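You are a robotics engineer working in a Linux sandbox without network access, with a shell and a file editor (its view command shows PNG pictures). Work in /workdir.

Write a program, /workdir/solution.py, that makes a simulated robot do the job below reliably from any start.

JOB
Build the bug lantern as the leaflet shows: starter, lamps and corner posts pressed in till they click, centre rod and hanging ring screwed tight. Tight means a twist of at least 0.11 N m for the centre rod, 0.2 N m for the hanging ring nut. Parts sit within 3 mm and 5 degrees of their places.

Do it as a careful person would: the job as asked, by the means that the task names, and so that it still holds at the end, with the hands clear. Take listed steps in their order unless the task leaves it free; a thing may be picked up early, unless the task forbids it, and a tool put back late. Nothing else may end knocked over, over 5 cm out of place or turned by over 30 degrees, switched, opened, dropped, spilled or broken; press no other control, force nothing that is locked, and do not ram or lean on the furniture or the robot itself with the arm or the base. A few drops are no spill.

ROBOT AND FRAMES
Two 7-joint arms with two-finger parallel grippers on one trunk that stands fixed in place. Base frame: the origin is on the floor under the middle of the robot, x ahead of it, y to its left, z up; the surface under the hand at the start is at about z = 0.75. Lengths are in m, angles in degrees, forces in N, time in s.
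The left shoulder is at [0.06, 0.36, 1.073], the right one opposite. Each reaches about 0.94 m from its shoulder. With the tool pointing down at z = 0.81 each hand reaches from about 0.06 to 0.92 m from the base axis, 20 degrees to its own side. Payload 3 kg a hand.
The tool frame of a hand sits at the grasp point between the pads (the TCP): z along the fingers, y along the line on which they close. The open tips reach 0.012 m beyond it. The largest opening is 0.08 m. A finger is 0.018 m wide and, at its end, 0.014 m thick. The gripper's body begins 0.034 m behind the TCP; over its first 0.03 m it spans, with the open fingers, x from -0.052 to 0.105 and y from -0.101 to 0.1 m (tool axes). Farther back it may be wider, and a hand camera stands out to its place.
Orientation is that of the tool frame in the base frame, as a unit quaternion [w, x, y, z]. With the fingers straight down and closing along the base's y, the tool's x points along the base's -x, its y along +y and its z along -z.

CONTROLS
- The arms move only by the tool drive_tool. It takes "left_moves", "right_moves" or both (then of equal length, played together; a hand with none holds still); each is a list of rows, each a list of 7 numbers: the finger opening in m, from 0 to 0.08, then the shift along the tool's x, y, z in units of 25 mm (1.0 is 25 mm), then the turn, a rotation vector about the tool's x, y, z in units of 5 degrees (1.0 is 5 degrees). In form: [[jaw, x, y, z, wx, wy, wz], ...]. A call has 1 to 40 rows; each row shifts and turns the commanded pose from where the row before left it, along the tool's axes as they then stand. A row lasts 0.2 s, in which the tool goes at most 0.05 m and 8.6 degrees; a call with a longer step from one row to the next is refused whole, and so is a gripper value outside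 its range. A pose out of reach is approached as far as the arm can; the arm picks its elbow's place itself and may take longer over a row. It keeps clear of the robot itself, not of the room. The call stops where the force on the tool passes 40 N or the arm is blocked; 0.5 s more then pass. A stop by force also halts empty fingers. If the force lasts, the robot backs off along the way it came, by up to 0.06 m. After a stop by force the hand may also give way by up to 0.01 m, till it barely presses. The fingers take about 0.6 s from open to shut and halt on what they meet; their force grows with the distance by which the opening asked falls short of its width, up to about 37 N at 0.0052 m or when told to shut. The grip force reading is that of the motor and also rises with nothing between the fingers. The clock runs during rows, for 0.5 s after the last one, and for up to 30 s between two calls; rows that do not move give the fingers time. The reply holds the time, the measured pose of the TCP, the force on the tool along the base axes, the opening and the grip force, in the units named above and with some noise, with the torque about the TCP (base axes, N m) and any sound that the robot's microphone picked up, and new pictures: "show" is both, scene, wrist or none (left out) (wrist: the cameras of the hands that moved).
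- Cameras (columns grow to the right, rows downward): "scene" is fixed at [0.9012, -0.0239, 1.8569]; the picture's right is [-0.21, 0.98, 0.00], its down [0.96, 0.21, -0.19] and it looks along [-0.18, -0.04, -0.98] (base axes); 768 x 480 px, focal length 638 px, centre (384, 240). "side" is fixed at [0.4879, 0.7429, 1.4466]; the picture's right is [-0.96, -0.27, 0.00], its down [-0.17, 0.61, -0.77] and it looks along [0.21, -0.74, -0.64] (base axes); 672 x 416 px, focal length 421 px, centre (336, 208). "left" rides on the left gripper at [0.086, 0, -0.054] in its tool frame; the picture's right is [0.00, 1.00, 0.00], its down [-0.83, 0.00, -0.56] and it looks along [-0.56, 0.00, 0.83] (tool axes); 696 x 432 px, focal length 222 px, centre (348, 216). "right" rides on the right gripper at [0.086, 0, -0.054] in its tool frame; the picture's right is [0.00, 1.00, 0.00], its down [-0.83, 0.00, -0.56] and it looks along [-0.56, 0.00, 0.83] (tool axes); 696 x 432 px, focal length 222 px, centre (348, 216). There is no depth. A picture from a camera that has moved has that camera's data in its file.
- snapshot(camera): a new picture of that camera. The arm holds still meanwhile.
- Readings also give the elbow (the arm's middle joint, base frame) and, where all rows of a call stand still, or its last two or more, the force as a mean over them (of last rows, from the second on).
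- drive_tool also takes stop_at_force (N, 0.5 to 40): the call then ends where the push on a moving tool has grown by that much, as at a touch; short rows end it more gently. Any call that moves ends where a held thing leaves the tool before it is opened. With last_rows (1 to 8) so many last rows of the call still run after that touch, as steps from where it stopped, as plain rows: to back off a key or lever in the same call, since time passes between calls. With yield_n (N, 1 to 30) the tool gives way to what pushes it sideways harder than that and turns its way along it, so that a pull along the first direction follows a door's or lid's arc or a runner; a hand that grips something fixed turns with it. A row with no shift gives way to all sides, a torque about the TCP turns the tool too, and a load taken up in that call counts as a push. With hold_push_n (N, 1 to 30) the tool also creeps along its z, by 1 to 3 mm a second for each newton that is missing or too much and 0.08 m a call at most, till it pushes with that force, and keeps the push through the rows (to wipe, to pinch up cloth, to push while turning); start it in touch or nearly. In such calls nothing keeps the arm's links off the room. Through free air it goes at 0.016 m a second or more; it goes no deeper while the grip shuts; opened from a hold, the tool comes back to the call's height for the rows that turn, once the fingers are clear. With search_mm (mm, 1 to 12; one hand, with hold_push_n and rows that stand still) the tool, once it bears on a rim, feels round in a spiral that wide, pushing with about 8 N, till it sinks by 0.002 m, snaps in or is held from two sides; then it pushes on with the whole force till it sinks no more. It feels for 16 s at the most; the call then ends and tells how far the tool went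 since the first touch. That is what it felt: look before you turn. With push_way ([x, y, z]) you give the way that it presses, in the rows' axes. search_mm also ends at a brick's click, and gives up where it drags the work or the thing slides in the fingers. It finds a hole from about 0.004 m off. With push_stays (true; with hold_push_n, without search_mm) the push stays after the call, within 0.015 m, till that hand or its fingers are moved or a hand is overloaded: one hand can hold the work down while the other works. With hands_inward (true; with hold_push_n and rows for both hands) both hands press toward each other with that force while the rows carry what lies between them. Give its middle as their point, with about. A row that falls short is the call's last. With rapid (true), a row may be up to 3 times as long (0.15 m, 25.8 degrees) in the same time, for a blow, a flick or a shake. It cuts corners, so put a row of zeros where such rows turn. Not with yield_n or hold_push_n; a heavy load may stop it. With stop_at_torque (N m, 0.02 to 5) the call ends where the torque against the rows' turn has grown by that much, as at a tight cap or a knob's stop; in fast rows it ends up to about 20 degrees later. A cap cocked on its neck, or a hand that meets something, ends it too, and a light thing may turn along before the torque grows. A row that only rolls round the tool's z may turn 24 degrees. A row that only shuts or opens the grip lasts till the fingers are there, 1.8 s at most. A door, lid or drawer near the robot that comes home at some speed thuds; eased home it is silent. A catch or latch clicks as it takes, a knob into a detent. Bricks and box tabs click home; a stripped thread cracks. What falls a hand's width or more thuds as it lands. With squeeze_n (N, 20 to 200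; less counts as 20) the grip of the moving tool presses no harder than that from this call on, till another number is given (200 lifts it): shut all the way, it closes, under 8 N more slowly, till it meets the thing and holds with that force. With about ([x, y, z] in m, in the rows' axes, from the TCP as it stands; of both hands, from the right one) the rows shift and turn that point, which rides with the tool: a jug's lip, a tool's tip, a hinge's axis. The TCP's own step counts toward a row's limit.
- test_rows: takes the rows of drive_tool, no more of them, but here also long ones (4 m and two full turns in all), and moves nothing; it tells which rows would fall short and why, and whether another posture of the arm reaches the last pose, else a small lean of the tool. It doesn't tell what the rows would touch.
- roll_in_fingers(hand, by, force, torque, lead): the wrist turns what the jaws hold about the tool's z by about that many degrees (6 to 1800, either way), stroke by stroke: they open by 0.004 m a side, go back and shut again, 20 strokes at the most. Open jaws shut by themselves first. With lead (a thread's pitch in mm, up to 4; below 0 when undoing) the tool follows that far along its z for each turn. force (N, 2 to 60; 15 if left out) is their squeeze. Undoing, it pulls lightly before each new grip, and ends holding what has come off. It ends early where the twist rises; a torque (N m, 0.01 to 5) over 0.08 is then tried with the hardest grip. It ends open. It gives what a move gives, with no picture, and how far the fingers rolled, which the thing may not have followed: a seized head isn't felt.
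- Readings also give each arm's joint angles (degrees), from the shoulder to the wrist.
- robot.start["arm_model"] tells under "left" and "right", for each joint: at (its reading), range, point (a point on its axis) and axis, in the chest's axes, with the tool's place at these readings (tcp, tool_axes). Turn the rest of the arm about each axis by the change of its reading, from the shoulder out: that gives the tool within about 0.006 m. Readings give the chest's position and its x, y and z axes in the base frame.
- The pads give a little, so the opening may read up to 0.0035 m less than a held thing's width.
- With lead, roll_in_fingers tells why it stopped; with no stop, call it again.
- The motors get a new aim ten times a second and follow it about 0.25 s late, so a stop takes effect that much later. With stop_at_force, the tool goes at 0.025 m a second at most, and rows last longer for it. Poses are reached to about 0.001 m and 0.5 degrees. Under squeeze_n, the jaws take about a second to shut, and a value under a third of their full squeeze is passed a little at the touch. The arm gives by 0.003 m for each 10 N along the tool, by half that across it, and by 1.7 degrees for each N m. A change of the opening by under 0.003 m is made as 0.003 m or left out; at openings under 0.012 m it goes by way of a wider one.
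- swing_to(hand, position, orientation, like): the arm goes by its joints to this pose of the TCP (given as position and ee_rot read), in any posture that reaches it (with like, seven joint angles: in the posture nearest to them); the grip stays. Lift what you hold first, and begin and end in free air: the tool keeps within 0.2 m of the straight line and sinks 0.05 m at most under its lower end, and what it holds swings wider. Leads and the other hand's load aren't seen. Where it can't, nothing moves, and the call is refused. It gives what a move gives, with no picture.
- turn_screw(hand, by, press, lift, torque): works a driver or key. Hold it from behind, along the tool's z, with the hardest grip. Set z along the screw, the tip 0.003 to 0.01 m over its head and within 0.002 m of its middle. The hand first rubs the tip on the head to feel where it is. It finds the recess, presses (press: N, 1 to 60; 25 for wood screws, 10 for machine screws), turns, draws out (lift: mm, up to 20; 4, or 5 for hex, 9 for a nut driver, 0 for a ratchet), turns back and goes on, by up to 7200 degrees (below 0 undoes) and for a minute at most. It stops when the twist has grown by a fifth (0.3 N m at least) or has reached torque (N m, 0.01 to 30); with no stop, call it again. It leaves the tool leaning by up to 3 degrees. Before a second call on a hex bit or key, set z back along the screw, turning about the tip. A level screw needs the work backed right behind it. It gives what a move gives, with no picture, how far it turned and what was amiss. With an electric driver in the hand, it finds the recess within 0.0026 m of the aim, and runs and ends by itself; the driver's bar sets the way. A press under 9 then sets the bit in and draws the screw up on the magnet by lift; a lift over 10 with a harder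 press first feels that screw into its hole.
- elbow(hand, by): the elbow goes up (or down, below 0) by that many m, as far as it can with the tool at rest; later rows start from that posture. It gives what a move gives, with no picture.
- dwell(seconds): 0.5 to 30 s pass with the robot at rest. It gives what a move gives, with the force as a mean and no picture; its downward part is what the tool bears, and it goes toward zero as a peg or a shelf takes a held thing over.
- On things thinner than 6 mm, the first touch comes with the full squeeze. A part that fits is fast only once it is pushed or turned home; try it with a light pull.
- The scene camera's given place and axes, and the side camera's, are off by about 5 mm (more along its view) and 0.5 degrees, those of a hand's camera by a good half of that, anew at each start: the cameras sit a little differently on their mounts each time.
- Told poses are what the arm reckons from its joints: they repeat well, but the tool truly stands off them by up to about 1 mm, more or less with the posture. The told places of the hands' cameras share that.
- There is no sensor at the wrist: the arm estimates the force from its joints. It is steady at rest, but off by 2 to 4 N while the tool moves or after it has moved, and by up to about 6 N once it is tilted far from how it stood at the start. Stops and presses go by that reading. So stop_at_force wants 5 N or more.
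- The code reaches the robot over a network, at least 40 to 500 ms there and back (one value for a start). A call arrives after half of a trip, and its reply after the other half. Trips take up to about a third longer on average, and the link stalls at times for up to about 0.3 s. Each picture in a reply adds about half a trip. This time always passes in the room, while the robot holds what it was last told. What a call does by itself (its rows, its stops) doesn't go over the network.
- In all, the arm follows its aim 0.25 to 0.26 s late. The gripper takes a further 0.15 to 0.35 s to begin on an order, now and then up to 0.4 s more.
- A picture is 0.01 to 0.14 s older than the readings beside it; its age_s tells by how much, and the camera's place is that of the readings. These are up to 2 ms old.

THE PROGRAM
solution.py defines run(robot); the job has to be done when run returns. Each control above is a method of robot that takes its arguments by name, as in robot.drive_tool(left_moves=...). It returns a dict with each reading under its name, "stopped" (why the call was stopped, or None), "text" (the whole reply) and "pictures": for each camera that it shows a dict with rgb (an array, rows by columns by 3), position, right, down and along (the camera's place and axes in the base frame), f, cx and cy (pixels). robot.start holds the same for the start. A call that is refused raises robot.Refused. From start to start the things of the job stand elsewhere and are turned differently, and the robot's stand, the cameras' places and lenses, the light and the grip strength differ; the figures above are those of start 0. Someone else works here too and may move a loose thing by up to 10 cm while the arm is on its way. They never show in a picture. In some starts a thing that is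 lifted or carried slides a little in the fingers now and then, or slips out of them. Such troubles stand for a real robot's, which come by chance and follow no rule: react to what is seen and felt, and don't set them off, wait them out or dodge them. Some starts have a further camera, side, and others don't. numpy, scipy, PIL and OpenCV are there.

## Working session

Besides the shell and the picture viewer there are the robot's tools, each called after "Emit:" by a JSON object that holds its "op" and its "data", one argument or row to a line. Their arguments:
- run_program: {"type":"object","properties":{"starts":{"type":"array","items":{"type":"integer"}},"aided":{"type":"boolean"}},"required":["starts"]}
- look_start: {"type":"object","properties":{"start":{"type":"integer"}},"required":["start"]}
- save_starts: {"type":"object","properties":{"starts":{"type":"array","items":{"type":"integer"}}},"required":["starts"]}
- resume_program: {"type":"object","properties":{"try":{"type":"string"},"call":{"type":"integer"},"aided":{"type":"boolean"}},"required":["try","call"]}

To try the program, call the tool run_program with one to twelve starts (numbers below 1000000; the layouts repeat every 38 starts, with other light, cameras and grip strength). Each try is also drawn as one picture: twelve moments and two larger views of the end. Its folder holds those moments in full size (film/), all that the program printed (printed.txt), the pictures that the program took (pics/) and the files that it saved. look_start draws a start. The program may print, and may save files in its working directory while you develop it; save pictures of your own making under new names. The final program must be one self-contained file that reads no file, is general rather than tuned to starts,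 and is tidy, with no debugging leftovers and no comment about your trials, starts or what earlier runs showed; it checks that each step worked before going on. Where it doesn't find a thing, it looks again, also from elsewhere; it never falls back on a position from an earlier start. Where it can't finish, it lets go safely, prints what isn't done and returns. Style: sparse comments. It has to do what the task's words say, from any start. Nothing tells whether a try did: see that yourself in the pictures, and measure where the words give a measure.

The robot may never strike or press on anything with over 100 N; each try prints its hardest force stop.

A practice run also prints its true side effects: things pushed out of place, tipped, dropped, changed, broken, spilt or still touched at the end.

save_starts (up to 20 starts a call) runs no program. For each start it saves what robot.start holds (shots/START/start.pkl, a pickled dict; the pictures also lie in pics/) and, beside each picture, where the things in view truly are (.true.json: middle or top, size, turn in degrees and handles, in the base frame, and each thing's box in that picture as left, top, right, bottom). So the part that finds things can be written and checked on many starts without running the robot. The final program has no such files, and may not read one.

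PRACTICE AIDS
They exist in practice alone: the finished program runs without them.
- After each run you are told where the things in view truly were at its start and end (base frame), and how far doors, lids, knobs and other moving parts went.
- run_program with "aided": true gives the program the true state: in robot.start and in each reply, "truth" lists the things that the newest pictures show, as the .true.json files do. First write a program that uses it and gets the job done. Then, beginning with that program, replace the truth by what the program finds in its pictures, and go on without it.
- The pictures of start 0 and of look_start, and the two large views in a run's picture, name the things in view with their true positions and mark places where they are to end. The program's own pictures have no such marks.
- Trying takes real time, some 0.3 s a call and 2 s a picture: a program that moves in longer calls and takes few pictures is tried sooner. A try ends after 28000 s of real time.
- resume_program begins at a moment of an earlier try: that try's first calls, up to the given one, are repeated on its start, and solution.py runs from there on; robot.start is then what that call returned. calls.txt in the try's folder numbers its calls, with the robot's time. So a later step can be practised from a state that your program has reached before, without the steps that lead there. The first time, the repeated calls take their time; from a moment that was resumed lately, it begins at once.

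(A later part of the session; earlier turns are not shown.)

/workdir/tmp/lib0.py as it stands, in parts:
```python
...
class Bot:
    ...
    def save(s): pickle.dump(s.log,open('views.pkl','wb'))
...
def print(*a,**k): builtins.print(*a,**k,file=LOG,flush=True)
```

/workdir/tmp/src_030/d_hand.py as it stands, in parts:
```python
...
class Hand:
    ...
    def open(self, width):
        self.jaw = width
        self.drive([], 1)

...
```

```bash
cd /workdir; cp solution.py tmp/final_031.py; rm -rf tmp/src_031; cp -r src tmp/src_031; sed -n 1685,1860p solution.py; ls runs | tail -15
```

```text
            bare = track(thing.kind, thing.pose, views, [body for body in self.bodies() if body[0] is not RACK])
            pose, credit = max(bare, (pose, credit), key=lambda found: found[1])
        if credit > CREDIT:
            thing.put(self.grounded(thing, pose, 4, 3) if thing.fallen else pose)
        return credit

    def refit_trays(self, thing, views):
        """Corrects the poses of the trays that a loose thing lies in or beside."""
        for tray in (self.rack, self.tray):
            if thing in self.parts and thing.holder is None and apart(tray.pose, thing.pose)[0] < 260:
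                credit = self.refit(tray, views)
                if credit < GOOD:
                    self.seek(tray, views, around(tray.pose), max(CREDIT, credit + 0.08), 1)

    def showing(self, part, views):
        """How well a part shows in its seat or slot, where a plate may lean."""
        kind, pose, others = part.kind, part.pose, self.bodies(part)
        foot = apply(pose, kind.shape.middle) - kind.shape.middle[2] * Z
        plays = [(lean, 1.2, 1.2, 0.8) for lean in ((0, 3.5, -3.5) if kind.plate else (0,))]
        plays += [(0, 3, 1.2, 3)] * (part.holder is self.rack and kind.plate)
        credit = max(settle(kind, spun(pose, foot, pose[:3, 0], lean), [view], others, *play)[1]
                     for view in views for lean, *play in plays)
        return credit

    @staticmethod
    def right_way_up(thing, pose):
        """Both ends of some parts look the same. The top is the upper end, or else the one that toppled away."""
        was = thing.pose if thing.known else pose
        toppled = (apply(pose, thing.kind.shape.middle) - was[:3, 3]) * [1, 1, 0] * (abs(was[2, 2]) > 0.7)
        thing.tumbled |= bool(abs(pose[2, 2]) < 0.7)
        upward = was[:3, 2] + toppled / 100
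        return max((pose @ S for S in thing.kind.turns), key=lambda T: round(T[:3, 2] @ upward, 1))

    def right_way_round(self, pose, views):
        """The base looks much the same turned round, and under the roof also turned by a quarter."""
        base, roofed = self.base, self.all('roof')[0].holder is self.base
        A, B, *_ = sorted((pose @ S for S in (QUARTERS if roofed else HALVES)),
                          key=lambda T: base.known and apart(T, base.pose)[1])
        if roofed or contrast(self.whole(base).shape, A, B, views, self.bodies(base)) >= -0.25 * base.known:
            return A
        return B

    def seek(self, thing, views, region=AREA, least=CREDIT, tries=3):
        """Searches the pictures for a thing that shows better than `least`. Returns whether it was found."""
        kind, others = self.whole(thing), self.bodies(thing)
        rivals = [self.rack, self.tray] if thing in (self.rack, self.tray) else self.all(kind.name)
        taken, best = [t.pose for t in rivals if t is not thing and t.known], (None, least)
        holders = (self.base, self.rack, self.tray) if thing.fallen else ()
        homes = [(holder, seat) for holder in holders for seat in self.vacancies(kind, holder)]
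        hints = [holder.pose @ seat for holder, seat in homes] + ([thing.pose] if thing.fallen and thing.known else [])
        hints = [T for T in hints if region[2] < T[1, 3] < region[3]]
        for _ in range(tries):
            pose, credit = search(kind, views, region, others, taken, hints)
            if pose is not None and thing is self.base:
                pose, credit = settle(kind, self.right_way_round(pose, views), views, others, 1)
            best = (pose, credit) if credit > best[1] else best
            if best[1] > (SURE if kind.plate else GOOD + 0.05):
                break
        if best[0] is None:
            return False
        pose = self.right_way_up(thing, best[0])
        thing.put(pose if thing.fallen else self.grounded(thing, pose))
        self.refit(thing, views)
        for holder, slot in homes:
            if holder is not self.base and alike(kind, thing.pose, holder.pose @ slot, 7, 16):
                thing.holder, thing.place, thing.fallen = holder, slot, False
        return True

    def look_from(self, hand, x, y, height=240, way=-X):
        shoulder = hand.arm.points[0][:2]
        reach = np.array([x, y]) - shoulder
        hand.jaw = hand.jaw if hand.part else 80
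        self.travel(hand, pointing([*(shoulder + reach * min(1, 725 / np.linalg.norm(reach))), TABLE + height], way, 0))
        return self.look(hand)

    def look_round(self, offset=0.0):
        views = []
        for hand in self.hands:
            if not hand.part:
                views += [self.look_from(hand, x + offset, self.middle + hand.side * (y + offset)) for x, y in LOOKOUTS]
                self.park(hand)
        return views

    def survey(self):
        first = [View(self.robot.start['pictures'][hand.name], hand.camera, hand.gap) for hand in self.hands]
        for view in first:
            calibrate([view])
        if self.seek(self.base, first, tries=1):
            self.middle = self.base.pose[1, 3]
        views = self.look_round() + first
        if not self.seek(self.base, views):
            self.require(self.base)
        for hand in self.hands:
            calibrate([view for view in views if view.source is hand.camera], self.base.pose)
        self.refit(self.base, views)
        roof, = self.all('roof')
        self.seek(roof, views)
        for thing in (self.rack, self.tray):
            if not self.seek(thing, views, TRAY_AREA):
                self.require(thing)
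        self.middle = (self.rack.pose[1, 3] + self.tray.pose[1, 3]) / 2
        self.seek(self.leaflet, views, LEAFLET_AREA)
        loose = [roof] + self.all('lamp') + self.all('starter') + self.all('hanging ring')
        for part in [part for part in loose if not self.seek(part, views, least=GOOD)]:
            if not self.find(part, GOOD):
                self.seek(part, views)

    def tune(self, hand):
        """Calibrates the hand's camera on the base, seen from all round."""
        x, y = self.base.pose[:2, 3]
        views = [self.look_from(hand, x, y, height, way) for way, height in ((-X, 190), (Y, 120), (X, 190), (-Y, 120))
                 if hand.arm.solve(pointing([x, y, TABLE + height], way, 0)[None])[1][0] < 1]
        self.confirm(self.base, views[-1:])
        calibrate(views, self.base.pose)
        self.park(hand)

    def look_about(self, hand, thing):
        x, y = thing.pose[:2, 3]
        stands = [(-40, -70, -X), (30, 70, -X), (-20, 20, hand.side * Y), (-20, -20, -hand.side * Y)]
        return [self.look_from(hand, x + dx, y + dy, 240, way) for dx, dy, way in stands[:4 if thing.fallen else 2]]

    def find(self, thing, least=CREDIT):
        """Looks for a thing round its last place, and then all over the table. Returns whether it was found."""
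        if thing.known:
            hand = min(self.hands, key=lambda h: (bool(h.part), h.side * (self.middle - thing.pose[1, 3])))
            views, enough = self.look_about(hand, thing), max(least, GOOD - 0.1)
            self.refit_trays(thing, views)
            if self.seek(thing, views, around(thing.pose), enough):
                return True
            if thing not in self.parts and self.refit(thing, views) > enough:
                return True
        return any(self.seek(thing, self.look_round(offset), AREA, least) for offset in (-30, 30))

    def require(self, thing):
        if not self.find(thing):
            thing.place = None if thing in self.parts else thing.place
            raise Impasse(f'the {thing.kind.name} is nowhere to be seen')

    def look_again(self, part):
        """Finds a part afresh. One that stood in a slot or seat is taken to be there unless it shows elsewhere."""
        holder, place, part.fallen = part.holder, part.place, part.holder is None and part in self.parts
        self.require(holder or part)
        x, y = part.pose[:2, 3]
        if holder and self.showing(part, [self.look_from(self.hands[int(y < self.middle)], x, y, 270)]) < GOOD:
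            part.fallen = True
            found = self.find(part, SURE if holder is self.base and part.kind.fastening != 'screw' else GOOD)
            if found and part.kind.shape is RING:  # on its thread it may face any way
                place = place @ turn(Z, yaw_of(inv(holder.pose @ place) @ part.pose))
            if not found or alike(part.kind, part.pose, holder.pose @ place, 7, 10):
                part.holder, part.place, part.fallen = holder, place, False

    def confirm(self, thing, views):
        """Makes sure that a thing is still where it was seen, and finds it if it is not."""
        outer = thing.holder or thing
        before, credit = outer.pose, self.refit(outer, views)
        if credit < GOOD or (thing is not outer and self.showing(thing, views) < GOOD):
            least = max(credit + 0.05, GOOD - 0.1 if outer in self.parts else CREDIT)
            if not self.seek(outer, views, around(before), least, 1) and credit < outer.least:
                self.require(outer)
                outer.least *= 0.85 if alike(outer.kind, before, outer.pose, 3, 3) else 1
                raise Setback(f'the {outer.kind.name} was not where it had been')
        if not alike(outer.kind, before, outer.pose, 15, 15):
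            raise Setback(f'the {outer.kind.name} had moved')

    def sight(self, hand, views):
        """Measures how the part lies in the fingers."""
        part, best = hand.part, (0.15, hand.part.pose, 0)
        shape, others = part.kind.shape, self.bodies(part)
        for k, sigma in enumerate(SLIDES):
            if k < 2 or best[0] < 0.45:
                pose, quality, _ = fit(shape, hand.pose @ hand.taken, views, others, sigma, hand.pose)
                best = max(best, (quality - 0.05 * k, pose, k), key=lambda f: f[0])
        slide = untwist(inv(hand.pose) @ best[1] @ inv(hand.taken))
        if part.kind.plate and best[2] < 2 and not hand.missed:
            slide[1::2] *= 0.35  # the pads keep a plate in their plane
        part.place = twist(slide) @ hand.taken
029_start1018
029_start1025
029_start1032
030_start1036
030_start1037
030_start1038
030_start1039
030_start1040
030_start1041
030_start1042
030_start1043
030_start1044
030_start1045
030_start1046
030_start1047
```

```bash
cd /workdir; ls runs/030_start1043 runs/030_start1044; head -c 1500 runs/030_start1043/calls.txt; echo; grep -n -i -E "stop|force" runs/030_start1043/calls.txt | grep -v -i "stop_at" | head -20; cat runs/030_start1043/printed.txt runs/030_start1044/printed.txt
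```

```text
runs/030_start1043:
calls.txt
film
film.png
pics
printed.txt
solution.py

runs/030_start1044:
calls.txt
film
film.png
pics
printed.txt
solution.py
1 4.8 s drive_tool
2 4.9 s snapshot
3 7.4 s drive_tool
4 7.5 s snapshot
5 10.4 s drive_tool
6 10.5 s snapshot
7 14.5 s drive_tool
8 16.5 s drive_tool
9 16.6 s snapshot
10 18.9 s drive_tool
11 19.1 s snapshot
12 22.0 s drive_tool
13 22.1 s snapshot
14 26.5 s drive_tool
15 62.1 s drive_tool
16 62.2 s snapshot
17 62.6 s test_rows
18 63.4 s drive_tool
19 64.3 s drive_tool
20 66.8 s drive_tool
21 68.5 s drive_tool
22 69.8 s drive_tool
23 72.8 s drive_tool
24 74.0 s drive_tool
25 75.2 s drive_tool
26 76.6 s drive_tool
27 76.8 s snapshot
28 81.5 s drive_tool
29 81.7 s snapshot
30 86.4 s drive_tool
31 86.5 s snapshot
32 91.2 s drive_tool
33 91.3 s snapshot
34 100.0 s drive_tool
35 105.5 s drive_tool
36 105.6 s snapshot
37 111.1 s drive_tool
38 116.4 s drive_tool
39 116.5 s snapshot
40 121.3 s drive_tool
41 121.4 s snapshot
42 130.2 s drive_tool
43 135.6 s drive_tool
44 135.8 s snapshot
45 140.5 s drive_tool
46 140.6 s snapshot
47 146.7 s drive_tool
48 151.7 s drive_tool
49 151.8 s snapshot
50 152.2 s test_rows
51 153.8 s drive_tool
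52 154.7 s drive_tool
53 157.1 s drive_tool
54 158.3 s drive_tool
55 162.2 s drive_tool
56 166.1 s drive_tool
57 166.2 s snapshot
58 166.4 s snapshot
59 167.9 s drive_tool
60 169.5 s drive_tool
61 172.7 s drive_tool
62 174.7 s drive_tool
63 175.9 s drive_tool
64 176.0 s snapshot
65 176.2 s snapshot
66 179.9 s drive_tool
67 187.4 s drive_tool
68 187.5 s snapshot
69 190.1 s drive_tool
70 190.2 s snapshot
71 192.6 s drive_tool
72 192.7 s test_rows
73 194.2 s 
```

View /workdir/runs/030_start1044/film.png

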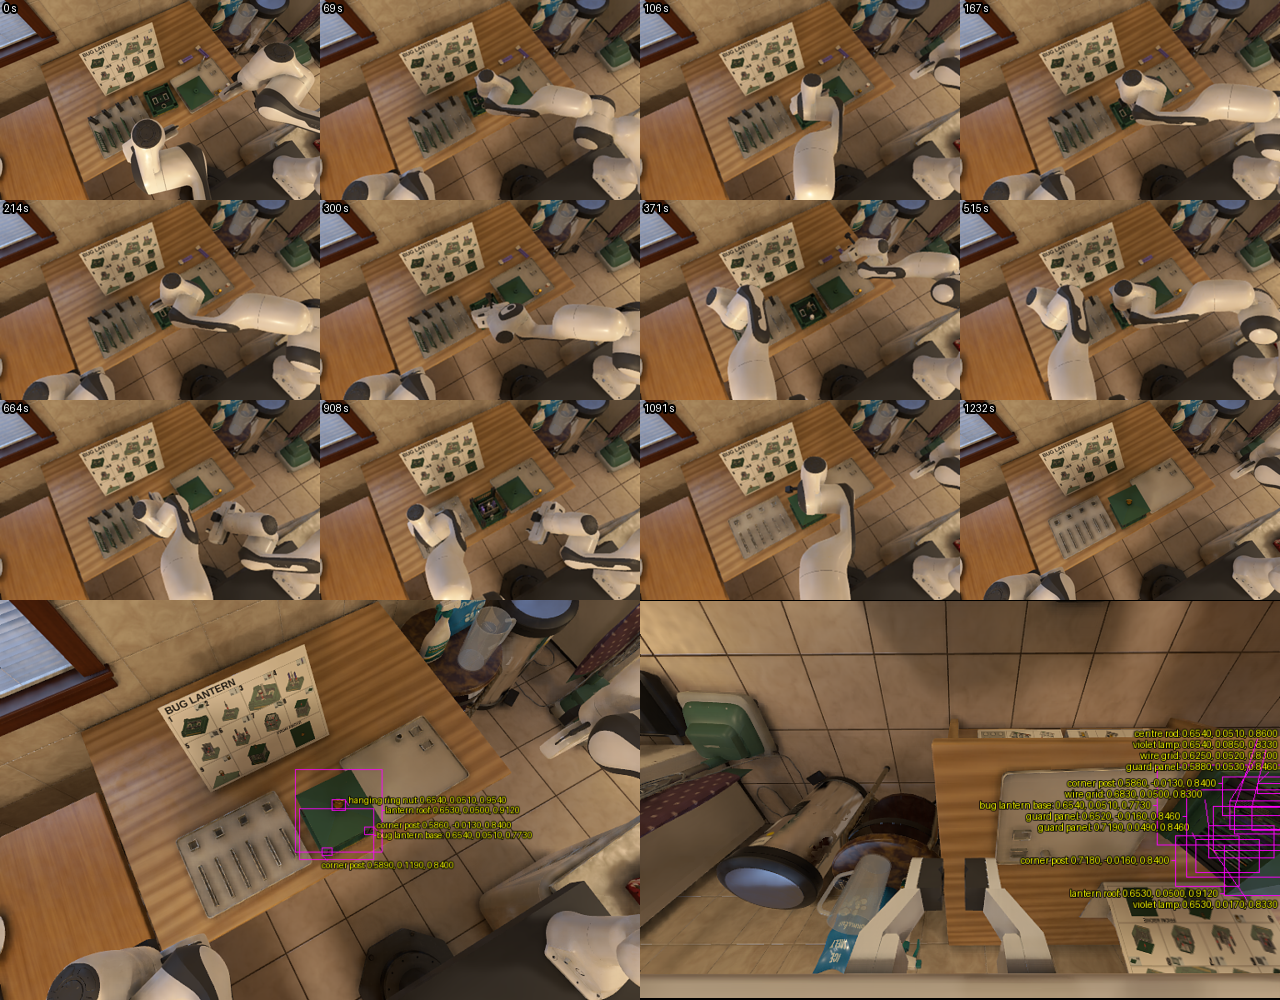

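```bash
cd /workdir; ls runs/030_start1044/pics | grep png | wc -l; ls runs/030_start1044/pics | grep png | tr '\n' ' ' | head -c 3000; echo; ls runs/030_start1044/film; python3 - <<'E'
from PIL import Image
import glob
fs=sorted(glob.glob('runs/030_start1044/film/*'))
print(fs)
E
```

```text
159
000_left.png 000_right.png 000_scene.png 000_side.png 002_left.png 005_left.png 007_left.png 011_right.png 014_right.png 016_right.png 021_right.png 034_right.png 038_left.png 041_left.png 043_left.png 047_left.png 051_right.png 054_right.png 058_right.png 061_right.png 065_right.png 074_right.png 075_left.png 082_right.png 083_left.png 087_right.png 089_right.png 163_right.png 179_right.png 182_right.png 184_right.png 186_right.png 191_right.png 199_right.png 200_left.png 203_right.png 204_left.png 214_right.png 215_left.png 217_right.png 225_right.png 228_right.png 235_right.png 237_right.png 239_right.png 251_right.png 253_right.png 255_right.png 258_right.png 260_right.png 264_right.png 272_right.png 274_right.png 282_right.png 284_right.png 286_right.png 293_right.png 294_left.png 296_right.png 297_left.png 307_right.png 308_left.png 311_right.png 318_right.png 321_right.png 328_right.png 330_right.png 332_right.png 340_right.png 341_left.png 343_right.png 344_left.png 354_right.png 355_left.png 358_left.png 367_left.png 368_right.png 373_left.png 374_right.png 376_left.png 384_left.png 385_right.png 391_left.png 392_right.png 394_left.png 401_left.png 402_right.png 412_left.png 413_right.png 416_left.png 423_left.png 424_right.png 436_left.png 437_right.png 439_left.png 446_left.png 447_right.png 457_left.png 458_right.png 460_left.png 469_left.png 470_right.png 481_left.png 482_right.png 484_left.png 491_left.png 492_right.png 497_left.png 498_right.png 503_left.png 504_right.png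 512_left.png 513_right.png 519_left.png 520_right.png 525_left.png 526_right.png 531_left.png 532_right.png 534_left.png 542_left.png 543_right.png 545_left.png 546_right.png 552_left.png 553_right.png 555_left.png 562_left.png 563_right.png 568_left.png 569_right.png 571_left.png 579_left.png 580_right.png 585_left.png 586_right.png 589_right.png 597_right.png 598_left.png 603_right.png 604_left.png 607_right.png 615_right.png 617_right.png 619_right.png 621_right.png 625_right.png 632_right.png 635_right.png 642_right.png 644_right.png 646_right.png 653_right.png 654_left.png 660_right.png 661_left.png 664_left.png 667_left.png 735_left.png 
00_0s.png
01_69s.png
02_106s.png
03_167s.png
04_214s.png
05_300s.png
06_371s.png
07_515s.png
08_664s.png
09_908s.png
10_1091s.png
11_1232s.png
['runs/030_start1044/film/00_0s.png', 'runs/030_start1044/film/01_69s.png', 'runs/030_start1044/film/02_106s.png', 'runs/030_start1044/film/03_167s.png', 'runs/030_start1044/film/04_214s.png', 'runs/030_start1044/film/05_300s.png', 'runs/030_start1044/film/06_371s.png', 'runs/030_start1044/film/07_515s.png', 'runs/030_start1044/film/08_664s.png', 'runs/030_start1044/film/09_908s.png', 'runs/030_start1044/film/10_1091s.png', 'runs/030_start1044/film/11_1232s.png']
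```

```bash
cd /workdir; python3 - <<'E'
from PIL import Image
d='runs/030_start1044/pics/'
ims=[Image.open(d+n+'.png').convert('RGB') for n in ('214_right','217_right','311_right','358_left')]
W,H=ims[0].size
o=Image.new('RGB',(2*W,2*H))
for i,im in enumerate(ims): o.paste(im,((i%2)*W,(i//2)*H))
o.save('tmp/chk1044.png')
E
```

```text
(no output)
```

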